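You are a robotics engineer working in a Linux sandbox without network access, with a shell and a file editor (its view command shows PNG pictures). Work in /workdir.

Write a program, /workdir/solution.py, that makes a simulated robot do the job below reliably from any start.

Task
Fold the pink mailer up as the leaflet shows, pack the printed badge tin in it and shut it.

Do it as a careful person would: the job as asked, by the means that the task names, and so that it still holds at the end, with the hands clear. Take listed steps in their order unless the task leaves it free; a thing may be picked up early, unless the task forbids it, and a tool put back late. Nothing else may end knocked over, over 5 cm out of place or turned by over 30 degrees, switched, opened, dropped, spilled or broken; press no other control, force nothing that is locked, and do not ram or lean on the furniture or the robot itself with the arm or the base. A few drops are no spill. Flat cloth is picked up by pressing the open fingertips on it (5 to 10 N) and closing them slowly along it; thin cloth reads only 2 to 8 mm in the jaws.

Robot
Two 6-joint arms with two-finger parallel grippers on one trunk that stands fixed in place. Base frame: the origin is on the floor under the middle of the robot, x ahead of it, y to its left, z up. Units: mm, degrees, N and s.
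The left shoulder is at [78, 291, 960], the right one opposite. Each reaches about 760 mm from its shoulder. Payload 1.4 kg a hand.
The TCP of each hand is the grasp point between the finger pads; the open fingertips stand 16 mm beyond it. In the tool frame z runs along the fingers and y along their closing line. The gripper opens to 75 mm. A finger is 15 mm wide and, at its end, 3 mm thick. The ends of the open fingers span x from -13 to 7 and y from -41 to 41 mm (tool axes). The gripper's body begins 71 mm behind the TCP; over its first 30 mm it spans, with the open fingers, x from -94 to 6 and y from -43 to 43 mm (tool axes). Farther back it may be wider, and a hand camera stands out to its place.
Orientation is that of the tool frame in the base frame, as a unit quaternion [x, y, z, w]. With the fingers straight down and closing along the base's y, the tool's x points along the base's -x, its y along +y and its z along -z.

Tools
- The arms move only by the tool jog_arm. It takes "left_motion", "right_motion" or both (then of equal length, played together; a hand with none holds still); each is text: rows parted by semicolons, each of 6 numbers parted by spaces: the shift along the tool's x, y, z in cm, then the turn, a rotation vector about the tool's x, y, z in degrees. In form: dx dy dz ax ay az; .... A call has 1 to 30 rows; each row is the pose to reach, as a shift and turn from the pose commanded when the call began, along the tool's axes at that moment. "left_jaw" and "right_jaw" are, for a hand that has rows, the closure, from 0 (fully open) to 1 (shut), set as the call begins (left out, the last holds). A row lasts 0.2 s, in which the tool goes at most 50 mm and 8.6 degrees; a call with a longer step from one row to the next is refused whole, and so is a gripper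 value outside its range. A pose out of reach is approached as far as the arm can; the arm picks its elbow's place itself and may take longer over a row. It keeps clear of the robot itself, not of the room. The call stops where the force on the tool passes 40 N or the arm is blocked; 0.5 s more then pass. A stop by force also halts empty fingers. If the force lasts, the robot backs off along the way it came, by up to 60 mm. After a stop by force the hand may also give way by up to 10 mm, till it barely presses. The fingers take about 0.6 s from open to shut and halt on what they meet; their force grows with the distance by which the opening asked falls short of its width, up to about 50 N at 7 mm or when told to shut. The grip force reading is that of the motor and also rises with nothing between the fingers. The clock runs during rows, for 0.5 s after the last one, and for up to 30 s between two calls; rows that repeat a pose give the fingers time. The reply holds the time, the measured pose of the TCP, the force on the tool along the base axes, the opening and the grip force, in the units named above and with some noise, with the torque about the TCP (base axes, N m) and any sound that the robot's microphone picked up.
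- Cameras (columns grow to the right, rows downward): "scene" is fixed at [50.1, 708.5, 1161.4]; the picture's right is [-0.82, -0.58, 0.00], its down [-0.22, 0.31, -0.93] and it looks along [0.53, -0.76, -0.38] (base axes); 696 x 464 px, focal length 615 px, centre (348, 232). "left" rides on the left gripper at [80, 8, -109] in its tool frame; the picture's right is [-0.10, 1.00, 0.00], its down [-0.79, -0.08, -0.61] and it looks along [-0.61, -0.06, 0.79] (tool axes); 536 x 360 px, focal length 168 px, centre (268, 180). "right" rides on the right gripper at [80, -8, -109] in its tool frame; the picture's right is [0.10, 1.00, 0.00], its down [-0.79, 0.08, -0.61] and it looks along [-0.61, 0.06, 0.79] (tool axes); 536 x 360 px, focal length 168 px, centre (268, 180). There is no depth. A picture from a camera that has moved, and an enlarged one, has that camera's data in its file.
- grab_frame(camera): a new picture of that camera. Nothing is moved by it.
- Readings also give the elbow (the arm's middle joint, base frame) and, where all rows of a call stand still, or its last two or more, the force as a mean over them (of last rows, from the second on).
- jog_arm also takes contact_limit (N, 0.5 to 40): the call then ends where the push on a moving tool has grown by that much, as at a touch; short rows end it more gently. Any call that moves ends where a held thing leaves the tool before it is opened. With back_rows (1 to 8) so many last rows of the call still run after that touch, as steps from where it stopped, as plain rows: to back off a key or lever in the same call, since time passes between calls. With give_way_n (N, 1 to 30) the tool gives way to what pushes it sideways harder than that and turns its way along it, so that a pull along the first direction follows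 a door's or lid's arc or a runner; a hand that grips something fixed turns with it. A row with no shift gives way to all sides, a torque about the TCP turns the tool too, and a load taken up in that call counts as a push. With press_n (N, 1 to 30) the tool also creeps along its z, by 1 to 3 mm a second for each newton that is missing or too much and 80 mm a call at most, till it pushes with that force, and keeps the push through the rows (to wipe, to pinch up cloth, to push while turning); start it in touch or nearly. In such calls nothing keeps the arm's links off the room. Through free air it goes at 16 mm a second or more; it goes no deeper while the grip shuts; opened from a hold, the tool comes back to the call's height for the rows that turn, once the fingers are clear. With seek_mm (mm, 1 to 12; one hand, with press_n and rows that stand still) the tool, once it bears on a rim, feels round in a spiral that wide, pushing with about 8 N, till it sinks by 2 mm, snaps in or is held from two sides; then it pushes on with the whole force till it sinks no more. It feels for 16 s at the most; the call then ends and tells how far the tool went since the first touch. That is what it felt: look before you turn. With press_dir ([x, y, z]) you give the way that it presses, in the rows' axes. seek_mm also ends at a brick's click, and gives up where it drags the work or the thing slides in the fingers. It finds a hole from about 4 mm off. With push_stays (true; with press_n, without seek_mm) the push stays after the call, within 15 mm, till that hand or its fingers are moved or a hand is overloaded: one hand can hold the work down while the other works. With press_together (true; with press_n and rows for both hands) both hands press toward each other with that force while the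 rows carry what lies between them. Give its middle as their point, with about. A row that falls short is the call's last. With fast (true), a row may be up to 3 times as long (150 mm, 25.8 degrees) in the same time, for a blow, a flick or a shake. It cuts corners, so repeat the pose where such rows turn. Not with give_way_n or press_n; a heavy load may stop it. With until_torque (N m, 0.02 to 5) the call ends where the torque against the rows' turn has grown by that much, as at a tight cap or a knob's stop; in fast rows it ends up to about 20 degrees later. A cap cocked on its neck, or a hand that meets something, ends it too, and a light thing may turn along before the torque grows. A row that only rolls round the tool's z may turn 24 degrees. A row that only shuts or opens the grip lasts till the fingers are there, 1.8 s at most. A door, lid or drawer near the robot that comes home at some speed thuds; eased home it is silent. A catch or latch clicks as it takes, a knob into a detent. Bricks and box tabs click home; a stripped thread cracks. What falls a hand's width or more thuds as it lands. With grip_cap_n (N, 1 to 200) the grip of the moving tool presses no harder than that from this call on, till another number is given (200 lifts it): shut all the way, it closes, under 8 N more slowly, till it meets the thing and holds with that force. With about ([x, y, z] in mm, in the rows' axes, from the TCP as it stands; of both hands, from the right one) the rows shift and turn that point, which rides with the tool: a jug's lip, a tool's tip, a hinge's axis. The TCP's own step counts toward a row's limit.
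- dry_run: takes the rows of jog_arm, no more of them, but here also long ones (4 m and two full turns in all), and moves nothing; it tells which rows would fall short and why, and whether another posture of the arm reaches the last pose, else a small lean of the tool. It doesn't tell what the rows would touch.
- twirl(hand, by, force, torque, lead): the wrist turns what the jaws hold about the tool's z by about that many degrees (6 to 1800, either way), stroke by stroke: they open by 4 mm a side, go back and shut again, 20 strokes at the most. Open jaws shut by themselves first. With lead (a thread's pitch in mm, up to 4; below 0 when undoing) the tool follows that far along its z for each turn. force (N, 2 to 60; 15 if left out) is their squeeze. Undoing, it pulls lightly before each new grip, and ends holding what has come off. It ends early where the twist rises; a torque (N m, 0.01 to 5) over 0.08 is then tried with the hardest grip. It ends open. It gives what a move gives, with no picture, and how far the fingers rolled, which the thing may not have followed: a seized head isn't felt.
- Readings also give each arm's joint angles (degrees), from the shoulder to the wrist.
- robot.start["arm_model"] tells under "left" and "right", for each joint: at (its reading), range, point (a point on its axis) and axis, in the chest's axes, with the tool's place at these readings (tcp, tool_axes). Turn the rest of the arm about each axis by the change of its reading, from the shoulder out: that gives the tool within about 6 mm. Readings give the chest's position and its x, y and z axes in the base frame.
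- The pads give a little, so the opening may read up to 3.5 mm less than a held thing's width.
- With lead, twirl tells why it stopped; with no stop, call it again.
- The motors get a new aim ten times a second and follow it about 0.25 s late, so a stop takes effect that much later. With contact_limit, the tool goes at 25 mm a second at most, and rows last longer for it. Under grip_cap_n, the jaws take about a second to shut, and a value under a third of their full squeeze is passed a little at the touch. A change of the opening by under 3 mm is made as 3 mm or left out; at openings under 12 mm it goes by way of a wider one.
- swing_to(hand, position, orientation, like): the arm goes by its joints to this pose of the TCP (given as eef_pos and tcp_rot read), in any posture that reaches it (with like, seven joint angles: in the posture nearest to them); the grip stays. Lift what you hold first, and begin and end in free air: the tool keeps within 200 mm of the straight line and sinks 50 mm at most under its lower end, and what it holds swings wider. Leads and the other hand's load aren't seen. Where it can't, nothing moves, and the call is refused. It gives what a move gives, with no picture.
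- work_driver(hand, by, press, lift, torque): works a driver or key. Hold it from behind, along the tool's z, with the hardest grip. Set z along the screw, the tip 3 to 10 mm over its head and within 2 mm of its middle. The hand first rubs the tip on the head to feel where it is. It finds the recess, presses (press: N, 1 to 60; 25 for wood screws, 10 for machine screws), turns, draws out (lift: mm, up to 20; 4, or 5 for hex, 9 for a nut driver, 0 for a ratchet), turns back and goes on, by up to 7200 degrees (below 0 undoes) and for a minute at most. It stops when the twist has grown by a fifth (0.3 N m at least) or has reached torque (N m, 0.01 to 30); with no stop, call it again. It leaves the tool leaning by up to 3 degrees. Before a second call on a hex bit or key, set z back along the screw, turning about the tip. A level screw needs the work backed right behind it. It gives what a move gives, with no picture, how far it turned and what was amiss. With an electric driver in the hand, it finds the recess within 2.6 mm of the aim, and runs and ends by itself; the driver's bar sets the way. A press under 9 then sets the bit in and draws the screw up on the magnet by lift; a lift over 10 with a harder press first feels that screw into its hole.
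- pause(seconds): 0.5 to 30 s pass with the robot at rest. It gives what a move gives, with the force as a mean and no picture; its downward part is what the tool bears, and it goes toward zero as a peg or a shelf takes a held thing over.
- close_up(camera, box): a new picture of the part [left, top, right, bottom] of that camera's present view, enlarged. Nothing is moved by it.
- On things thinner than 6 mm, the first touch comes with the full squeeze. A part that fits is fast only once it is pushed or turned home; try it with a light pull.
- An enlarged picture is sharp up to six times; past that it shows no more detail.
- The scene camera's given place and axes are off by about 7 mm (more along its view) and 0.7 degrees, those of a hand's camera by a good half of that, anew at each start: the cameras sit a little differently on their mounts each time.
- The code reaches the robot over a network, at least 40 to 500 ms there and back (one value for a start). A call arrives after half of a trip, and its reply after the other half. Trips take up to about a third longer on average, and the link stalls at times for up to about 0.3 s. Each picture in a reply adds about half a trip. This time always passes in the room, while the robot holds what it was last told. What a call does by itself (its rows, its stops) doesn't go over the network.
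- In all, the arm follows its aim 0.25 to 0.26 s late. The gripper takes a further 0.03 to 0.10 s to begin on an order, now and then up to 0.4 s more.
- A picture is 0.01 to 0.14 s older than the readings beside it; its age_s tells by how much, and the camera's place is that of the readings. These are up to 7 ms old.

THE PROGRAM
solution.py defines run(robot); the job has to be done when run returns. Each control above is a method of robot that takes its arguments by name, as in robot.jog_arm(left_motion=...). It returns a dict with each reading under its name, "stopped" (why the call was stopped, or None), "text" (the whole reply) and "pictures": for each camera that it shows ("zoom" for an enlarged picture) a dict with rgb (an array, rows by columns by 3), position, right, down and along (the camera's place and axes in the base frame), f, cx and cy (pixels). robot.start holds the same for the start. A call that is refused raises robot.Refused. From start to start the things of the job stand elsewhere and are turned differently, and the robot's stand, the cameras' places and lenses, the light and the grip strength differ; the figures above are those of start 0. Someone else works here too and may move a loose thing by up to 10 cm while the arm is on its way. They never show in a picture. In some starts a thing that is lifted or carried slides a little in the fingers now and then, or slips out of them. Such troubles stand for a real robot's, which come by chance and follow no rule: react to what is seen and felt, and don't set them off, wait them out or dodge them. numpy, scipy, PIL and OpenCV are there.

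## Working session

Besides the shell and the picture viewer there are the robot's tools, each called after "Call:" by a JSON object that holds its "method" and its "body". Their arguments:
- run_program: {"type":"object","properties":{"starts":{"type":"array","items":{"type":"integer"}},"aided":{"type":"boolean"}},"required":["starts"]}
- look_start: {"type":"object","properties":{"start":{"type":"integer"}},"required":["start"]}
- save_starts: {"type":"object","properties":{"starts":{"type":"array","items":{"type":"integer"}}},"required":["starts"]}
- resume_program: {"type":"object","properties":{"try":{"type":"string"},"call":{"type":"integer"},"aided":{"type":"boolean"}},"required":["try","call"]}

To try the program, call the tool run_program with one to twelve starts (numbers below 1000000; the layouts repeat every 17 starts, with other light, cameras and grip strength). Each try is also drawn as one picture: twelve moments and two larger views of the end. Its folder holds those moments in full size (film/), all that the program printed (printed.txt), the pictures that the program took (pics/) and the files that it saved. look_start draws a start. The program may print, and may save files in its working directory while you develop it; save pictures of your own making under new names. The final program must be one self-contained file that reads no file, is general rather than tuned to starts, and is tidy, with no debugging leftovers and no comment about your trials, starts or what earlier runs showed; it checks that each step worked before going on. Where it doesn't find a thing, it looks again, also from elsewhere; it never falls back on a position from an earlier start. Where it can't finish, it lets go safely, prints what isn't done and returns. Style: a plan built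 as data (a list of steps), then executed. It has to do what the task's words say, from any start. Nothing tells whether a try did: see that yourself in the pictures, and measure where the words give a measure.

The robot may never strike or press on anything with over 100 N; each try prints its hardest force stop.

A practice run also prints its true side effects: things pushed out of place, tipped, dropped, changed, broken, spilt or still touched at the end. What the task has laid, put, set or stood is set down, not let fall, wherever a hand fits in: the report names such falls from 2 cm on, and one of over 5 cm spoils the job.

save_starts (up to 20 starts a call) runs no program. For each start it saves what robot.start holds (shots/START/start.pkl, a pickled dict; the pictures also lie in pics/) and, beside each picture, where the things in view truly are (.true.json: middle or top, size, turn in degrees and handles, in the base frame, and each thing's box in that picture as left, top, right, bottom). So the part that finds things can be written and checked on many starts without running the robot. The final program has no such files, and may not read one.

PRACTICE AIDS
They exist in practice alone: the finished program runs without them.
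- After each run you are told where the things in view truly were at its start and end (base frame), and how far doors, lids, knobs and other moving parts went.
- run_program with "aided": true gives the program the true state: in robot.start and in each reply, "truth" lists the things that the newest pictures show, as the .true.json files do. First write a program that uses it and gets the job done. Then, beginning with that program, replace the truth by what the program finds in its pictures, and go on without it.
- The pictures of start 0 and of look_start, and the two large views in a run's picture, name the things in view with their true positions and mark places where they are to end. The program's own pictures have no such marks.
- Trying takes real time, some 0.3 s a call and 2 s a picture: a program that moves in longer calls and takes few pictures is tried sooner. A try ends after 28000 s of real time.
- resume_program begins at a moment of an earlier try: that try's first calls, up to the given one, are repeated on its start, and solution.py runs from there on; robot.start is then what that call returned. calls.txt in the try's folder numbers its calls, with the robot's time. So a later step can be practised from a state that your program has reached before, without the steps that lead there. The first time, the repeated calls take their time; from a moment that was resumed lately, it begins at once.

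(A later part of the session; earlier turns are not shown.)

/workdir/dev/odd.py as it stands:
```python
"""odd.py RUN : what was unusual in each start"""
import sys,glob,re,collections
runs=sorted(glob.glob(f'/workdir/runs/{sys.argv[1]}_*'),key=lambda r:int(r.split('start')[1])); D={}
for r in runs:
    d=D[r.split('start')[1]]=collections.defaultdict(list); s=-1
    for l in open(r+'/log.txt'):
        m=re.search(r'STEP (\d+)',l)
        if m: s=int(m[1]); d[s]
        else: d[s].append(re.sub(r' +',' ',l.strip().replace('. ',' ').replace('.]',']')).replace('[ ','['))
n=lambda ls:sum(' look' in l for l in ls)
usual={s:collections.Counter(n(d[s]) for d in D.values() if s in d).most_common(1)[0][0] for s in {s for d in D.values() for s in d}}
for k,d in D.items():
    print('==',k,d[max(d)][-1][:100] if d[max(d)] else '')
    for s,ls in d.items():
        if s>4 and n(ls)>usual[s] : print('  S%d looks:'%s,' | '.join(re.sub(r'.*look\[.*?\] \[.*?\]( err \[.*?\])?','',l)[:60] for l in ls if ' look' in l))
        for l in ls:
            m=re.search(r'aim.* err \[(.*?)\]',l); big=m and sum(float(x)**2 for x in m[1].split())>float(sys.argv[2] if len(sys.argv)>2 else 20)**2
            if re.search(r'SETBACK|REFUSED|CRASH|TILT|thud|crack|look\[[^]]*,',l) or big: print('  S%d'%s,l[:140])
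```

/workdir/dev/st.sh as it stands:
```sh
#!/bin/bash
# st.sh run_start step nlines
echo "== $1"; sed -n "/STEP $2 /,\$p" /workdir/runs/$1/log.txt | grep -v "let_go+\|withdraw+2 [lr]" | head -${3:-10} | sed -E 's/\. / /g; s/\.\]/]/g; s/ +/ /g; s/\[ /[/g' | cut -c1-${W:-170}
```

Call:
{"method": "run_program", "body": {"starts": [51,54,65], "aided": true}}

```text
start 51: the program ran to its end; ended at 1687 s after 695 calls; force stops 1, the hardest at 40 N; side effects: none; picture: runs/068_start51/film.png
truly, at the start (base frame, mm): pink mailer middle [453.0, 84.0, 741.0], turned -43.0 degrees; printed badge tin middle [498.0, -179.0, 752.0], turned 51.0 degrees; pink mailer inside top [455.0, 87.0, 743.0], turned -43.0 degrees; pink mailer left front ear middle [313.0, 102.0, 741.0], turned to -0.0 degrees (shut 90.0, open 0.0); pink mailer left outer wall middle [365.0, 166.0, 741.0], turned to -0.0 degrees (shut 90.0, open 0.0); pink mailer left wall top middle [343.0, 186.0, 741.0], turned to 0.0 degrees (shut 90.0, open 0.0); pink mailer left inner wall middle [321.0, 206.0, 741.0], turned to 0.0 degrees (shut 90.0, open 0.0); pink mailer right front ear middle [481.0, -54.0, 741.0], turned to -0.0 degrees (shut 90.0, open 0.0); pink mailer front wall middle [396.0, 23.0, 741.0], turned to 0.0 degrees (shut 90.0, open 0.0); pink mailer left back ear middle [424.0, 222.0, 741.0], turned to 0.0 degrees (shut 90.0, open 0.0); pink mailer back wall middle [509.0, 145.0, 741.0], turned to -0.0 degrees (shut 90.0, open 0.0); pink mailer right outer wall middle [541.0, 2.0, 741.0], turned to -0.0 degrees (shut 90.0, open 0.0); pink mailer right wall top middle [563.0, -18.0, 741.0], turned to 0.0 degrees (shut 90.0, open 0.0); pink mailer right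 inner wall middle [584.0, -38.0, 741.0], turned to 0.0 degrees (shut 90.0, open 0.0); pink mailer left lid wing middle [491.0, 274.0, 741.0], turned to 0.0 degrees (shut 90.0, open 0.0); pink mailer lid middle [564.0, 205.0, 741.0], turned to -0.0 degrees (shut 90.0, open 0.0)
truly, at the end (base frame, mm): pink mailer middle [381.0, 2.0, 741.0], turned -95.0 degrees; printed badge tin middle [385.0, 1.0, 755.0], turned 85.0 degrees; pink mailer right wall top middle [373.0, -88.0, 795.0], turned to 89.7 degrees (shut 90.0, open 0.0); pink mailer left wall top middle [389.0, 92.0, 795.0], turned to 90.2 degrees (shut 90.0, open 0.0); pink mailer right outer wall middle [373.0, -91.0, 768.0], turned to 89.5 degrees (shut 90.0, open 0.0); pink mailer left outer wall middle [389.0, 95.0, 768.0], turned to 89.5 degrees (shut 90.0, open 0.0); pink mailer right lid wing middle [374.0, -80.0, 773.0], turned to 89.0 degrees (shut 90.0, open 0.0); pink mailer right inner wall middle [374.0, -84.0, 769.0], turned to 89.6 degrees (shut 90.0, open 0.0); pink mailer right back ear middle [404.0, -90.0, 766.0], turned to 89.5 degrees (shut 90.0, open 0.0); pink mailer left lid wing middle [388.0, 84.0, 773.0], turned to 88.9 degrees (shut 90.0, open 0.0); pink mailer left inner wall middle [389.0, 88.0, 768.0], turned to 89.1 degrees (shut 90.0, open 0.0); pink mailer lid middle [382.0, 2.0, 792.0], turned to 91.2 degrees (shut 90.0, open 0.0); pink mailer front wall middle [325.0, 7.0, 768.0], turned to 89.3 degrees (shut 90.0, open 0.0); pink mailer tuck flap middle [328.0, 7.0, 767.0], turned to 88.3 degrees (shut 90.0, open 0.0); pink mailer back wall middle [437.0, -3.0, 768.0], turned to 91.2 degrees (shut 90.0, open 0.0)
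truly, parts that move: pink mailer left front ear turns from 90 (shut) to 0 (open) degrees: -0 at the start, -49.4 to 172 on the way, 89.5 at the end; pink mailer left outer wall turns from 90 (shut) to 0 (open) degrees: -0 at the start, -10.2 to 90.5 on the way, 89.5 at the end; pink mailer left wall top turns from 90 (shut) to 0 (open) degrees: 0 at the start, 0 to 98.4 on the way, 90.2 at the end; pink mailer left inner wall turns from 90 (shut) to 0 (open) degrees: 0 at the start, 0 to 109.7 on the way, 89.1 at the end; pink mailer right front ear turns from 90 (shut) to 0 (open) degrees: -0 at the start, -49.2 to 172 on the way, 89.5 at the end; pink mailer front wall turns from 90 (shut) to 0 (open) degrees: 0 at the start, 0 to 152.3 on the way, 89.3 at the end; pink mailer left back ear turns from 90 (shut) to 0 (open) degrees: 0 at the start, -29 to 171.9 on the way, 89.5 at the end; pink mailer back wall turns from 90 (shut) to 0 (open) degrees: -0 at the start, -0 to 148.3 on the way, 91.2 at the end

start 54: the program ran to its end; ended at 1419 s after 707 calls; force stops 0; side effects: none; picture: runs/068_start54/film.png
truly, at the start (base frame, mm): pink mailer middle [467.0, 47.0, 741.0], turned 45.0 degrees; printed badge tin middle [502.0, -166.0, 752.0], turned 76.0 degrees; pink mailer inside top [464.0, 49.0, 743.0], turned 45.0 degrees; pink mailer left lid wing middle [278.0, 93.0, 741.0], turned to 0.0 degrees (shut 90.0, open 0.0); pink mailer lid middle [351.0, 163.0, 741.0], turned to -0.0 degrees (shut 90.0, open 0.0); pink mailer back wall middle [408.0, 106.0, 741.0], turned to -0.0 degrees (shut 90.0, open 0.0); pink mailer left back ear middle [328.0, 24.0, 741.0], turned to 0.0 degrees (shut 90.0, open 0.0); pink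 mailer tuck flap middle [296.0, 218.0, 741.0], turned to -0.0 degrees (shut 90.0, open 0.0); pink mailer right lid wing middle [422.0, 235.0, 741.0], turned to 0.0 degrees (shut 90.0, open 0.0); pink mailer left outer wall middle [382.0, -38.0, 741.0], turned to -0.0 degrees (shut 90.0, open 0.0); pink mailer left wall top middle [360.0, -59.0, 741.0], turned to 0.0 degrees (shut 90.0, open 0.0); pink mailer right back ear middle [491.0, 185.0, 741.0], turned to 0.0 degrees (shut 90.0, open 0.0); pink mailer left inner wall middle [340.0, -80.0, 741.0], turned to 0.0 degrees (shut 90.0, open 0.0); pink mailer right outer wall middle [552.0, 131.0, 741.0], turned to -0.0 degrees (shut 90.0, open 0.0); pink mailer left front ear middle [443.0, -92.0, 741.0], turned to -0.0 degrees (shut 90.0, open 0.0); pink mailer front wall middle [525.0, -12.0, 741.0], turned to 0.0 degrees (shut 90.0, open 0.0)
truly, at the end (base frame, mm): pink mailer middle [384.0, -7.0, 741.0], turned -96.0 degrees; printed badge tin middle [385.0, -7.0, 755.0], turned 84.0 degrees; pink mailer right wall top middle [375.0, -96.0, 795.0], turned to 90.0 degrees (shut 90.0, open 0.0); pink mailer left wall top middle [393.0, 83.0, 795.0], turned to 90.1 degrees (shut 90.0, open 0.0); pink mailer right outer wall middle [375.0, -100.0, 768.0], turned to 89.5 degrees (shut 90.0, open 0.0); pink mailer left outer wall middle [394.0, 87.0, 768.0], turned to 89.5 degrees (shut 90.0, open 0.0); pink mailer right lid wing middle [376.0, -89.0, 773.0], turned to 88.8 degrees (shut 90.0, open 0.0); pink mailer right inner wall middle [376.0, -93.0, 768.0], turned to 89.2 degrees (shut 90.0, open 0.0); pink mailer right back ear middle [407.0, -99.0, 766.0], turned to 89.5 degrees (shut 90.0, open 0.0);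 pink mailer left lid wing middle [393.0, 75.0, 773.0], turned to 90.7 degrees (shut 90.0, open 0.0); pink mailer left inner wall middle [393.0, 79.0, 768.0], turned to 89.1 degrees (shut 90.0, open 0.0); pink mailer lid middle [385.0, -7.0, 792.0], turned to 91.5 degrees (shut 90.0, open 0.0); pink mailer front wall middle [328.0, -1.0, 768.0], turned to 89.4 degrees (shut 90.0, open 0.0); pink mailer tuck flap middle [331.0, -1.0, 767.0], turned to 88.0 degrees (shut 90.0, open 0.0); pink mailer back wall middle [440.0, -12.0, 768.0], turned to 90.9 degrees (shut 90.0, open 0.0)
truly, parts that move: pink mailer left lid wing turns from 90 (shut) to 0 (open) degrees: 0 at the start, 0 to 167.5 on the way, 90.7 at the end; pink mailer lid turns from 90 (shut) to 0 (open) degrees: -0 at the start, -5.6 to 91.5 on the way, 91.5 at the end; pink mailer back wall turns from 90 (shut) to 0 (open) degrees: -0 at the start, -0 to 148 on the way, 90.9 at the end; pink mailer left back ear turns from 90 (shut) to 0 (open) degrees: 0 at the start, -27.9 to 170.3 on the way, 89.5 at the end; pink mailer tuck flap turns from 90 (shut) to 0 (open) degrees: -0 at the start, -21 to 138 on the way, 88 at the end; pink mailer right lid wing turns from 90 (shut) to 0 (open) degrees: 0 at the start, -1.1 to 165 on the way, 88.8 at the end; pink mailer left outer wall turns from 90 (shut) to 0 (open) degrees: -0 at the start, -0.7 to 90.5 on the way, 89.5 at the end; pink mailer left wall top turns from 90 (shut) to 0 (open) degrees: 0 at the start, 0 to 98.4 on the way, 90.1 at the end

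start 65: the program ran to its end; ended at 1391 s after 686 calls; force stops 0; side effects: none; picture: runs/068_start65/film.png
truly, at the start (base frame, mm): pink mailer middle [470.0, 161.0, 741.0], turned -76.0 degrees; printed badge tin middle [520.0, -170.0, 752.0], turned 20.0 degrees; pink mailer inside top [474.0, 162.0, 743.0], turned -76.0 degrees; pink mailer left front ear middle [363.0, 252.0, 741.0], turned to -0.0 degrees (shut 90.0, open 0.0); pink mailer front wall middle [390.0, 141.0, 741.0], turned to 0.0 degrees (shut 90.0, open 0.0); pink mailer left outer wall middle [441.0, 277.0, 741.0], turned to -0.0 degrees (shut 90.0, open 0.0); pink mailer left wall top middle [434.0, 306.0, 741.0], turned to 0.0 degrees (shut 90.0, open 0.0); pink mailer left inner wall middle [427.0, 334.0, 741.0], turned to 0.0 degrees (shut 90.0, open 0.0); pink mailer left back ear middle [522.0, 292.0, 741.0], turned to 0.0 degrees (shut 90.0, open 0.0); pink mailer right front ear middle [418.0, 30.0, 741.0], turned to -0.0 degrees (shut 90.0, open 0.0); pink mailer back wall middle [551.0, 181.0, 741.0], turned to -0.0 degrees (shut 90.0, open 0.0); pink mailer right outer wall middle [499.0, 44.0, 741.0], turned to -0.0 degrees (shut 90.0, open 0.0); pink mailer right wall top middle [506.0, 15.0, 741.0], turned to 0.0 degrees (shut 90.0, open 0.0); pink mailer left lid wing middle [606.0, 299.0, 741.0], turned to 0.0 degrees (shut 90.0, open 0.0); pink mailer right back ear middle [577.0, 69.0, 741.0], turned to 0.0 degrees (shut 90.0, open 0.0); pink mailer lid middle [630.0, 200.0, 741.0], turned to -0.0 degrees (shut 90.0, open 0.0)
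truly, at the end (base frame, mm): pink mailer middle [379.0, -1.0, 741.0], turned -94.0 degrees; printed badge tin middle [378.0, -1.0, 755.0], turned 87.0 degrees; pink mailer left wall top middle [385.0, 89.0, 795.0], turned to 90.2 degrees (shut 90.0, open 0.0); pink mailer right wall top middle [373.0, -91.0, 795.0], turned to 90.0 degrees (shut 90.0, open 0.0); pink mailer left outer wall middle [385.0, 93.0, 768.0], turned to 89.5 degrees (shut 90.0, open 0.0); pink mailer right outer wall middle [372.0, -94.0, 768.0], turned to 89.5 degrees (shut 90.0, open 0.0); pink mailer left lid wing middle [385.0, 82.0, 773.0], turned to 88.8 degrees (shut 90.0, open 0.0); pink mailer left inner wall middle [385.0, 86.0, 768.0], turned to 89.0 degrees (shut 90.0, open 0.0); pink mailer right lid wing middle [373.0, -83.0, 773.0], turned to 88.8 degrees (shut 90.0, open 0.0); pink mailer right inner wall middle [373.0, -87.0, 768.0], turned to 89.3 degrees (shut 90.0, open 0.0); pink mailer right back ear middle [404.0, -93.0, 766.0], turned to 89.5 degrees (shut 90.0, open 0.0); pink mailer lid middle [379.0, -1.0, 792.0], turned to 91.4 degrees (shut 90.0, open 0.0); pink mailer front wall middle [322.0, 3.0, 768.0], turned to 89.4 degrees (shut 90.0, open 0.0); pink mailer tuck flap middle [325.0, 3.0, 767.0], turned to 88.1 degrees (shut 90.0, open 0.0); pink mailer back wall middle [435.0, -4.0, 768.0], turned to 91.0 degrees (shut 90.0, open 0.0)
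truly, parts that move: pink mailer left front ear turns from 90 (shut) to 0 (open) degrees: -0 at the start, -25.3 to 172 on the way, 89.5 at the end; pink mailer front wall turns from 90 (shut) to 0 (open) degrees: 0 at the start, 0 to 143.4 on the way, 89.4 at the end; pink mailer left outer wall turns from 90 (shut) to 0 (open) degrees: -0 at the start, -0 to 90.5 on the way, 89.5 at the end; pink mailer left wall top turns from 90 (shut) to 0 (open) degrees: 0 at the start, 0 to 98.7 on the way, 90.2 at the end; pink mailer left inner wall turns from 90 (shut) to 0 (open) degrees: 0 at the start, 0 to 106.4 on the way, 89 at the end; pink mailer left back ear turns from 90 (shut) to 0 (open) degrees: 0 at the start, -30.1 to 172 on the way, 89.5 at the end; pink mailer right front ear turns from 90 (shut) to 0 (open) degrees: -0 at the start, -18.5 to 172 on the way, 89.5 at the end; pink mailer back wall turns from 90 (shut) to 0 (open) degrees: -0 at the start, -0 to 148.7 on the way, 91 at the end
```

```bash
cd /workdir && for s in 51 54 65; do echo == $s; W=170 dev/st.sh 068_start$s 12 40 | awk '/STEP 13/{exit}1'; done
```

```text
== 51
== 068_start51
[221] STEP 12 crease the front wall t=570
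[222] push_front_wall+14 l aim [-25 -102 80] err [-0 -1 -3] push [0 0 0] gap 0.0
[224] snap [398 44 -85] lfe=2 front=50 lbe=-7 back=84 rbe=-13
[225] push_front_wall+15 l aim [-25 -94 30] err [-2 -2 -1] push [0 0 0] gap 0.0
[227] snap [398 44 -85] 
[228] push_through+7 l aim [-25 -82 38] err [-2 -2 -1] push [0 2 0] gap 0.0
[230] snap [398 44 -85] front=66
[231] push_through+7 l aim [-25 -71 42] err [-2 0 -0] push [-0 2 0] gap 0.0
[233] snap [398 44 -85] front=82
[234] push_through+7 l aim [-25 -57 45] err [-3 -5 -3] push [0 2 -0] gap 0.0
[236] snap [398 44 -85] front=91
[237] push_through+7 l aim [-25 -50 47] err [-3 -5 -5] push [-0 3 -1] gap 0.0
[239] snap [398 44 -85] front=98
[240] push_through+7 l aim [-25 -46 46] err [-4 -5 -5] push [-0 3 -2] gap 0.0
[242] snap [399 44 -85] front=104
[243] push_through+7 l aim [-25 -41 44] err [-4 -7 -4] push [0 3 -2] gap 0.0
[245] snap [399 44 -85] front=107
[246] push_through+7 l aim [-25 -35 41] err [-4 -4 -4] push [-0 4 -3] gap 0.0
[248] snap [399 44 -85] front=120
[249] push_through+7 l aim [-25 -28 35] err [-4 -5 -4] push [0 3 -4] gap 0.0
[251] snap [399 44 -85] lfe=-1 rfe=-1 front=135
[252] push_through+7 l aim [-25 -22 27] err [-3 -9 1] push [-0 2 -5] gap 0.0
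[254] snap [399 44 -85] lfe=-14 rfe=-12 front=140
[255] push_through+7 l aim [-25 -20 24] err [-4 -9 2] push [-0 3 -7] gap 0.0
[257] snap [399 44 -85] lfe=-25 rfe=-23 front=145
[258] push_through+7 l aim [-25 -20 24] err [-4 -8 1] push [0 4 -9] gap 0.0
[260] snap [399 44 -85] lfe=-28 rfe=-28 front=147
[261] push_through+7 l aim [-25 -20 24] err [-4 -7 -0] push [-0 5 -11] gap 0.0
[263] snap [399 44 -85] lfe=-33 rfe=-32
[264] push_through+7 l aim [-25 -20 24] err [-4 -7 -2] push [-0 5 -12] gap 0.0
[266] snap [399 44 -85] lfe=-49 rfe=-49 front=152
[267] push_front_wall+17 l aim [-25 -69 42] err [-0 0 -1] push [0 0 0] gap 0.0
[269] snap [399 44 -85] lfe=-26 rfe=-26 front=90
[270] push_front_wall+18 l aim [-25 -74 87] err [-1 1 -0] push [0 0 0] gap 0.0
[272] snap [399 44 -85] 
[273] withdraw+3 l aim [-201 -7 140] err [-1 -2 -2] push [0 0 0] gap 0.0
[275] withdraw+3 l aim [-204 18 150] err [0 -0 -1] push [0 0 0] gap 0.0
[276] look[(0.95)] [404 43 -85] err [5 -1 0] front=90 lfe=-25 rfe=-26
== 54
== 068_start54
[255] STEP 12 crease the front wall t=543
[256] push_front_wall+14 l aim [-25 -102 80] err [-1 1 -1] push [0 0 0] gap 0.0
[258] snap [397 38 -85] back=84 lbe=-6 rbe=-13 lfe=3 front=50
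[259] push_front_wall+15 l aim [-25 -94 30] err [-1 -3 -2] push [0 0 0] gap 0.0
[261] snap [397 38 -85] 
[262] push_through+7 l aim [-25 -82 38] err [-0 2 1] push [-0 2 0] gap 0.0
[264] snap [397 38 -85] front=69
[265] push_through+7 l aim [-25 -67 43] err [-1 -5 -1] push [0 2 -0] gap 0.0
[267] snap [397 38 -85] front=79
[268] push_through+7 l aim [-25 -58 45] err [-1 -4 -2] push [-0 2 -0] gap 0.0
[270] snap [397 38 -85] front=89
[271] push_through+7 l aim [-25 -51 47] err [-1 -5 -4] push [-0 3 -1] gap 0.0
[273] snap [397 38 -85] front=97
[274] push_through+7 l aim [-25 -45 46] err [-1 -4 -4] push [-0 3 -2] gap 0.0
[276] snap [397 38 -85] front=103
[277] push_through+7 l aim [-25 -39 43] err [-2 -6 -3] push [-0 3 -2] gap 0.0
[279] snap [397 38 -85] front=107
[280] push_through+7 l aim [-25 -34 40] err [-2 -6 -2] push [-0 3 -3] gap 0.0
[282] snap [397 38 -85] front=117
[283] push_through+7 l aim [-25 -28 36] err [-2 -3 -3] push [-0 3 -4] gap 0.0
[285] snap [397 38 -85] lfe=0 front=133
[286] push_through+7 l aim [-25 -21 26] err [-1 -8 2] push [-0 2 -5] gap 0.0
[288] snap [397 38 -85] lfe=-12 front=140 rfe=-10
[289] push_through+7 l aim [-25 -20 24] err [-2 -8 2] push [-0 3 -7] gap 0.0
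[291] snap [397 38 -85] lfe=-21 front=143 rfe=-19
[292] push_through+7 l aim [-25 -20 24] err [-2 -7 1] push [-0 4 -9] gap 0.0
[294] snap [397 38 -85] lfe=-27 front=146 rfe=-26
[295] push_through+7 l aim [-25 -20 24] err [-2 -6 -0] push [-0 5 -11] gap 0.0
[297] snap [397 38 -85] lfe=-31 rfe=-29
[298] push_through+7 l aim [-25 -20 24] err [-2 -6 -0] push [-0 5 -12] gap 0.0
[300] snap [397 38 -85] lfe=-33 rfe=-32
[301] push_through+7 l aim [-25 -20 24] err [-2 -5 -1] push [-0 5 -13] gap 0.0
[303] snap [397 38 -85] lfe=-37 rfe=-36
[304] push_front_wall+17 l aim [-25 -69 42] err [1 0 -0] push [0 0 0] gap 0.0
[306] snap [397 38 -85] lfe=-9 front=88 rfe=-16
[307] push_front_wall+18 l aim [-25 -74 87] err [1 -0 0] push [0 0 0] gap 0.0
[309] snap [397 38 -85] 
[310] withdraw+3 l aim [-201 -5 140] err [-1 0 0] push [0 0 0] gap 0.0
[312] withdraw+3 l aim [-204 20 150] err [-0 -1 -1] push [0 0 0] gap 0.0
[313] look[(0.95)] [396 42 -84] err [-1 4 1] front=88 lfe=-8 rfe=-16 rw=-4(0)
== 65
== 068_start65
[211] STEP 12 crease the front wall t=466
[212] push_front_wall+14 l aim [-25 -102 80] err [-1 -1 -2] push [0 0 0] gap 0.0
[214] snap [396 42 -83] lfe=3 front=49 lbe=-8 back=84 rbe=-14
[215] push_front_wall+15 l aim [-25 -94 30] err [-1 -2 -1] push [0 0 0] gap 0.0
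[217] snap [396 42 -83] 
[218] push_through+7 l aim [-25 -83 38] err [-1 -0 0] push [-0 2 0] gap 0.0
[220] snap [396 42 -83] front=66
[221] push_through+7 l aim [-25 -70 42] err [-2 -3 -0] push [-0 2 0] gap 0.0
[223] snap [396 42 -83] front=78
[224] push_through+7 l aim [-25 -59 45] err [-2 -3 -1] push [-0 2 -0] gap 0.0
[226] snap [396 42 -83] front=90
[227] push_through+7 l aim [-25 -50 47] err [-3 -4 -3] push [-0 3 -1] gap 0.0
[229] snap [396 42 -83] front=98
[230] push_through+7 l aim [-25 -44 45] err [-3 -5 -3] push [-0 3 -2] gap 0.0
[232] snap [396 42 -83] front=104
[233] push_through+7 l aim [-25 -37 42] err [-3 -7 -2] push [-0 3 -2] gap 0.0
[235] snap [396 42 -83] front=111
[236] push_through+7 l aim [-25 -32 39] err [-3 -3 -3] push [-0 3 -4] gap 0.0
[238] snap [396 42 -83] lfe=1 front=126
[239] push_through+7 l aim [-25 -25 32] err [-3 -7 0] push [-0 3 -4] gap 0.0
[241] snap [396 42 -83] front=133
[242] push_through+7 l aim [-25 -21 27] err [-2 -11 3] push [-0 3 -6] gap 0.0
[244] snap [396 42 -83] 
[245] push_through+7 l aim [-25 -21 26] err [-2 -11 4] push [-0 4 -9] gap 0.0
[247] snap [396 42 -83] 
[248] push_through+7 l aim [-25 -20 25] err [-3 -10 3] push [0 5 -12] gap 0.0
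[250] snap [396 42 -83] lfe=-6 front=137 rfe=-5
[251] push_through+7 l aim [-25 -20 24] err [-3 -10 4] push [-0 6 -14] gap 0.0
[253] snap [396 42 -83] lfe=-8
[254] push_through+7 l aim [-25 -20 24] err [-3 -10 3] push [-0 6 -14] gap 0.0
[256] snap [396 42 -83] lfe=-12 front=140 rfe=-10
[257] push_through+7 l aim [-25 -20 24] err [-3 -9 2] push [-0 6 -14] gap 0.0
[259] snap [396 42 -83] lfe=-20 front=143 rfe=-18
[260] push_front_wall+17 l aim [-25 -73 41] err [-1 -1 -1] push [0 0 0] gap 0.0
[262] snap [396 42 -83] lfe=-3 front=85 rfe=-9
[263] push_front_wall+18 l aim [-25 -78 86] err [-3 -1 1] push [0 0 0] gap 0.0
[265] snap [396 42 -83] 
[266] withdraw+3 l aim [-202 -0 140] err [0 0 0] push [0 0 0] gap 0.0
[268] withdraw+3 l aim [-203 25 150] err [1 0 -1] push [0 0 0] gap 0.0
[269] look[(0.95)] [403 43 -83] err [7 1 0] front=85 lfe=-3 rfe=-9
```

```bash
cd /workdir && python3 dev/odd.py 068 22 | cut -c1-200; W=170 dev/st.sh 068_start51 26 60 | awk '/STEP 29/{exit}1'
```

```text
== 51 [695] END t=1686
  S16 looks:  back=65 |  rbe=94
  S16 [328] SETBACK fold_ear+18 stopped in row 6 (right hand): the force on the tool passed its limit at 40 N (the readings are from after the sto
  S16 [334] let_go+9 r aim [126 127 8] err [-2 23 21] push [0 0 0] gap 74.6
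== 54 [707] END t=1419
== 65 [686] END t=1391
  S22 looks:  lt=90 li=90 | 
  S22 [453] SETBACK take_tin+17 the tin is not in the fingers
  S22 [459] let_go+9 r aim [334 15 9] err [2 9 21] push [0 0 0] gap 74.9
== 068_start51
[542] STEP 26 bring the right wing within reach t=1308
[543] leave+1 r aim [37 -57 34] err [1 -1 -2] push [0 0 0] gap 2.6
[544] leave+2 r aim [37 -57 34] err [2 -1 -2] push [0 0 0] gap 27.6
[545] leave+3 r aim [37 -57 90] err [1 1 0] push [0 0 0] gap 27.6
[546] withdraw+3 l aim [-201 -8 140] err [-0 -0 -0] push [0 0 0] gap 0.0
[546] withdraw+3 r aim [197 -42 140] err [1 -2 -1] push [0 0 0] gap 0.0
[549] withdraw+3 l aim [-204 17 150] err [-0 -1 -1] push [0 0 0] gap 0.0
[549] withdraw+3 r aim [204 -17 150] err [0 -1 -2] push [0 0 0] gap 0.0
[551] look[(0.97)] [390 38 -85] err [6 -1 -0] 
[552] take+1 l aim [-40 -56 89] err [0 -1 -1] push [0 0 0] gap 28.1
[553] pinch+2 l aim [-40 -56 34] err [0 -2 -1] push [0 0 0] gap 28.1
[554] pinch+3 l aim [-40 -56 34] err [0 -2 -1] push [0 0 0] gap 2.6
[555] pinch+4 l aim [-40 -56 34] err [0 -2 -1] push [0 0 0] gap 2.6
[556] take+3 l aim [-40 -56 34] err [-2 -4 -3] push [0 0 -12] gap 2.6
[557] carry_box+5 l aim [-40 -56 34] err [-1 -1 -1] push [0 0 0] gap 2.6
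[558] carry_box+6 l aim [27 -65 34] err [-2 1 -0] push [0 0 0] gap 2.6
[559] carry_box+8 l aim [-40 -56 34] err [-4 -1 -2] push [0 0 -12] gap 2.6
[560] withdraw+3 r aim [202 -4 140] err [0 -0 -1] push [0 0 0] gap 0.0
[562] withdraw+3 r aim [204 21 150] err [-0 -1 -2] push [0 0 0] gap 0.0
[563] look[(0.96)] [383 -37 -95] err [6 -2 -0] 
[564] STEP 27 bend the right wing t=1357
[565] bend_wing+7 r aim [138 50 181] err [0 1 -1] push [0 0 0] gap 40.1
[567] snap [377 -35 -95] lfe=90 lo=90 lt=90 li=89 rfe=90 lbe=90 back=90 rt=90 ri=90 lw=89 tuck=-4
[568] pinch+2 r aim [111 53 128] err [1 -1 -2] push [0 0 0] gap 40.1
[570] snap [377 -35 -95] ro=90 rbe=90
[571] pinch+3 r aim [111 53 128] err [1 -2 -4] push [0 0 0] gap 2.2
[573] snap [377 -35 -95] rw=4
[574] pinch+4 r aim [111 53 128] err [1 -2 -4] push [0 0 0] gap 2.2
[576] snap [377 -35 -95] 
[577] bend_wing+9 r aim [66 31 127] err [-1 -4 -3] push [0 0 0] gap 2.2
[579] snap [377 -35 -95] tuck=-18 rw=121
[580] bend_wing+10 r aim [95 29 127] err [0 -4 -3] push [0 0 0] gap 2.2
[582] snap [377 -35 -95] tuck=-7 rw=64
[583] bend_wing+11 r aim [95 29 127] err [-0 -3 -2] push [0 0 0] gap 30.0
[585] snap [377 -36 -96] 
[586] bend_wing+12 r aim [107 3 180] err [1 1 0] push [0 0 0] gap 30.0
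[588] snap [377 -36 -95] 
[589] withdraw+3 r aim [201 -6 140] err [1 -1 -1] push [0 0 0] gap 0.0
[591] withdraw+3 r aim [87 -17 140] err [0 -0 -2] push [0 0 0] gap 74.9
[592] look[(0.95)] [383 -36 -95] err [6 -0 0] tuck=-8 rw=64
[593] STEP 28 crease the right wing t=1399
[596] crease_wing+14 r aim [60 58 114] err [-5 14 6] push [-3 4 0] gap 50.2
[604] look[(0.95)] [384 -36 -95] err [6 -0 -0] rw=88
```

```bash
cd /workdir; ls runs/068_start65/s2*png | tr '\n' ' '; cat dev/sheet.py; python3 dev/sheet.py 068_start65 242 245 257; grep -n "take" runs/068_start65/log.txt | head -12 | cut -c1-150;  grep -n "take" runs/068_start51/log.txt | head -6 | cut -c1-150; grep -n "take" runs/068_start54/log.txt | head -6 | cut -c1-150; grep "flatten_ear.* r aim" runs/068_start*/log.txt | cut -c1-150
```

```text
runs/068_start65/s212_push_front_wall+14.png runs/068_start65/s215_push_front_wall+15.png runs/068_start65/s218_push_through+7.png runs/068_start65/s221_push_through+7.png runs/068_start65/s224_push_through+7.png runs/068_start65/s227_push_through+7.png runs/068_start65/s230_push_through+7.png runs/068_start65/s233_push_through+7.png runs/068_start65/s236_push_through+7.png runs/068_start65/s239_push_through+7.png runs/068_start65/s242_push_through+7.png runs/068_start65/s245_push_through+7.png runs/068_start65/s248_push_through+7.png runs/068_start65/s251_push_through+7.png runs/068_start65/s254_push_through+7.png runs/068_start65/s257_push_through+7.png runs/068_start65/s260_push_front_wall+17.png runs/068_start65/s263_push_front_wall+18.png import sys,glob,numpy as np
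from PIL import Image
r=sys.argv[1]; fs=[glob.glob(f'/workdir/runs/{r}*/s{n}_*.png')[0] for n in sys.argv[2:]]
Image.fromarray(np.vstack([np.array(Image.open(f)) for f in fs])).save('/workdir/tmp/v.png')
23:[121]     take+3 r aim [170.   0.   6.] err [ 5. -8. -7.] push [  0.   0. -28.] gap 72.2
31:[155]     take+1 r aim [45. 18. 83.] err [-1. -2. -1.] push [0. 0. 0.] gap 12.9
32:[156]     take+2 r aim [45. 18.  6.] err [-2. -0.  3.] push [0. 0. 0.] gap 12.9
33:[157]     take+3 r aim [45. 18.  6.] err [ 6. -8. -8.] push [  0.   0. -26.] gap 12.5
162:[452]     take_tin+16 r aim [334.  15.   9.] err [ 1. -1. 20.] push [0. 0. 0.] gap 74.9
163:[453]     take_tin+17 r aim [334.  15.   9.] err [ 0. -3. 18.] push [0. 0. 0.] gap 50.2
164:[453] SETBACK take_tin+17 the tin is not in the fingers
199:[543]     take+1 l aim [-40. -57.  89.] err [-1. -1. -2.] push [0. 0. 0.] gap 28.1
203:[547]     take+3 l aim [-40. -57.  34.] err [-4. -4. -3.] push [  0.   0. -12.] gap 2.7
245:[684] STEP 35 take the hands away t=1386
18:[92]     take+3 r aim [ 65. -20.   6.] err [ 6. -6. -7.] push [  0.   0. -24.] gap 59.8
31:[165]     take+1 r aim [45. 18. 83.] err [ 1. -1. -2.] push [0. 0. 0.] gap 13.0
32:[166]     take+2 r aim [45. 18.  6.] err [-0.  1.  3.] push [0. 0. 0.] gap 13.0
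33:[167]     take+3 r aim [45. 18.  6.] err [ 7. -7. -9.] push [  0.   0. -26.] gap 12.5
191:[552]     take+1 l aim [-40. -56.  89.] err [ 0. -1. -1.] push [0. 0. 0.] gap 28.1
195:[556]     take+3 l aim [-40. -56.  34.] err [-2. -4. -3.] push [  0.   0. -12.] gap 2.6
28:[163]     take+3 r aim [170.   0.   6.] err [ 5. -9. -7.] push [  0.   0. -28.] gap 71.6
35:[197]     take+1 r aim [45. 18. 83.] err [ 0. -2. -3.] push [0. 0. 0.] gap 13.0
36:[198]     take+2 r aim [45. 18.  6.] err [-2.  0.  4.] push [0. 0. 0.] gap 13.0
37:[199]     take+3 r aim [45. 18.  6.] err [ 4. -9. -8.] push [  0.   0. -26.] gap 12.5
193:[564]     take+1 l aim [-40. -57.  89.] err [ 1. -1. -0.] push [0. 0. 0.] gap 28.1
197:[568]     take+3 l aim [-40. -57.  34.] err [-1. -2. -3.] push [  0.   0. -12.] gap 2.6
runs/068_start51/log.txt:[210]     flatten_ear+16 r aim [46. 16.  6.] err [-1.  2.  3.] push [0. 0. 0.] gap 13.0
runs/068_start51/log.txt:[212]     flatten_ear+18 r aim [46. 16.  6.] err [ 6. -6. -9.] push [  0.   0. -26.] gap 12.5
runs/068_start54/log.txt:[244]     flatten_ear+16 r aim [47. 15.  6.] err [-2.  0.  3.] push [0. 0. 0.] gap 13.0
runs/068_start54/log.txt:[246]     flatten_ear+18 r aim [47. 15.  6.] err [ 4. -8. -8.] push [  0.   0. -26.] gap 12.5
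runs/068_start65/log.txt:[200]     flatten_ear+16 r aim [46. 16.  6.] err [-2.  0.  3.] push [0. 0. 0.] gap 12.9
runs/068_start65/log.txt:[202]     flatten_ear+18 r aim [46. 16.  6.] err [ 5. -8. -8.] push [  0.   0. -26.] gap 12.5
```

View /workdir/tmp/v.png

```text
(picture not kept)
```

```bash
cd /workdir && python3 - <<'E'
from PIL import Image
import glob
fs=['068_start65/s242','068_start65/s245','068_start65/s257','068_start51/s249','068_start51/s252','068_start54/s286']
W=Image.new('RGB',(500*3,400*2))
for i,f in enumerate(fs):
    m=Image.open(glob.glob(f'runs/{f}_*.png')[0]).crop((536+240,125,536+365,225)).resize((500,400),Image.LANCZOS)
    m=m.point(lambda v:int(255*(v/255)**.6))
    W.paste(m,(500*(i%3),400*(i//3)))
W.save('tmp/v.png')
E
cat fin/b_box.py; sed -n '/fingers/,$p' fin/a_kin.py | head -90
```

```text
# ---------------------------------------------------------------- the mailer's geometry
# Its frame: origin on the table under the middle of its floor, x to its right, y toward the lid.
# A crease's angle is 0 in the flat blank and 90 in the shut box.

BOARD = 2.8
OUT = {"left": -1.0, "right": 1.0}
Panel = namedtuple("Panel", "parent crease axis outline")


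def both_halves(half):
    return half + [(-x, y) for x, y in reversed(half) if x]


def die_cut():
    """The panels of the flat blank, each after the one that it hangs on."""
    ear = [(91, 60.1), (139.2, 60.3), (143, 64.2), (143, 91.5), (117.4, 105.8), (91, 107.3)]
    wing = [(82.9, 112.6), (89.8, 114.2), (96.3, 117.5), (105.7, 125.7), (112.1, 133.6), (123.4, 152.5),
            (126.7, 160), (126.7, 197.9), (82.9, 213.4)]
    inner = [(153.3, 53.6), (204.8, 50.6), (204.8, 41.2), (207.8, 38.7), (207.8, 20.9), (204.8, 18.5)]
    outer = [(93.2, 56.5), (99.4, 58), (147.1, 58)]
    cut = {
        "floor": (None, (0, 0), (0, 0), both_halves([(93.2, -56.5), (93.2, 56.5)])),
        "front": ("floor", (0, -56.5), (0, -1), both_halves(
            [(0, -98.3), (4.7, -99.3), (9.6, -104), (10.9, -109.3), (91, -109.3), (91, -56.5)])),
        "back": ("floor", (0, 56.5), (0, 1), both_halves([(91, 56.5), (91, 109.4)])),
        "lid": ("back", (0, 109.4), (0, 1), both_halves([(82.9, 109.4), (82.9, 219.9)])),
        "tuck": ("lid", (0, 219.1), (0, 1), both_halves(
            [(77.8, 219.9), (77.8, 246.4), (76.5, 253), (71.9, 260.1), (64.7, 265), (57.1, 266.8)])),
    }
    for side, s in OUT.items():
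        for name, parent, crease, outline in (
                ("front ear", "front", 90.0, [(x, -y) for x, y in ear]),
                ("back ear", "back", 90.0, ear),
                ("wing", "lid", 81.9, wing),
                ("outer", "floor", 93.2, outer + [(x, -y) for x, y in reversed(outer)]),
                ("top", side + " outer", 146.3, [(147.1, 53.6), (153.3, 53.6), (153.3, -53.6), (147.1, -53.6)]),
                ("inner", side + " top", 153.3, inner + [(x, -y) for x, y in reversed(inner)])):
            cut[f"{side} {name}"] = (parent, (s * crease, 0), (s, 0), [(s * x, y) for x, y in outline])
    panels = {}
    for name, (parent, crease, way, outline) in cut.items():
        outline = np.array(outline, float)
        outline = outline[::int(np.sign(cv2.contourArea(outline.astype(np.float32), True)))]
        panels[name] = Panel(parent, np.array([*crease, BOARD / 2]), np.array([way[1], -way[0], 0.0]), outline)
    return panels


PANELS = die_cut()
CREASES = list(PANELS)[1:]
SLOTS = [np.array([(-2.5, -11.8), (-2.5, 11.8), (2.5, 11.8), (2.5, -11.8)]) + (x, y)
         for x in (-87.2, 87.2) for y in (-29.8, 29.8)]


def panel_frames(angles):
    """For each panel, the move that takes it from the flat blank to its place at these crease angles."""
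    frames = {"floor": np.eye(4)}
    for name in CREASES:
        parent, crease, axis, _ = PANELS[name]
        rot = turn(axis, angles.get(name, 0.0))
        frames[name] = frames[parent] @ pose(rot, crease - rot @ crease)
    return frames


def inside(outline, points):
    a, b = outline[:, None], np.roll(outline, -1, 0)[:, None]
    x, y = points[:, 0], points[:, 1]
    crossing = (a[..., 1] > y) != (b[..., 1] > y)
    left = ((b - a)[..., 0] * (y - a[..., 1]) - (b - a)[..., 1] * (x - a[..., 0])) * np.sign((b - a)[..., 1]) > 0
    return (crossing & left).sum(0) % 2 == 1


def panel_chart():
    """The number of the panel at each half millimetre of the flat blank, or -1."""
    chart = np.full((1100, 1100), -1, np.int8)
    shapes = [(k, panel.outline) for k, panel in enumerate(PANELS.values())] + [(-1, slot) for slot in SLOTS]
    for k, outline in shapes:
        cv2.fillPoly(chart, [np.round((outline + 275) * 32).astype(np.int32)], k, shift=4)
    return chart


CHART = panel_chart()


def panel_at(points):
    cell = np.clip(points[..., :2] * 2 + 550.5, 0, 1099).astype(int)
    return CHART[cell[..., 1], cell[..., 0]]


def along_outline(outline, step):
    """Evenly spread points of an outline, each with the way that the outline runs there."""
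    for a, b in zip(outline, np.roll(outline, -1, 0)):
        count = round(norm(b - a) / step)
        for k in range(count):
            yield (*(a + (b - a) * (k + 0.5) / count), 0, *unit(b - a), 0)


def panel_rims(step=6.0):
    """Points round all panels: their panel, place, direction, and whether the card is cut there or creased."""
    outlines = [(k, panel.outline) for k, panel in enumerate(PANELS.values())] + [(0, slot) for slot in SLOTS]
    rows = np.array([(k, *point) for k, outline in outlines for point in along_outline(outline, step)])
    owner, point, way = rows[:, 0].astype(int), rows[:, 1:4], rows[:, 4:]
    return owner, point, way, panel_at(point + np.cross(way, Z)) < 0


RIM_PANEL, RIM, RIM_WAY, RIM_CUT = panel_rims()
RIM_OUTERMOST = RIM_CUT & (panel_at(RIM + 9 * np.cross(RIM_WAY, Z)) < 0) & (RIM_PANEL > 0)
OUTLINES = [np.insert(panel.outline, 2, BOARD / 2, axis=1) for panel in PANELS.values()]


def carried(frames, owners, points):
    """Where points of the flat blank are when their panels stand at these frames."""
    return np.einsum("nij,nj->ni", frames[owners, :3, :3], points) + frames[owners, :3, 3]


def standing(place, angles):
    return on_table(place) @ np.array(list(panel_frames(angles).values()))
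```

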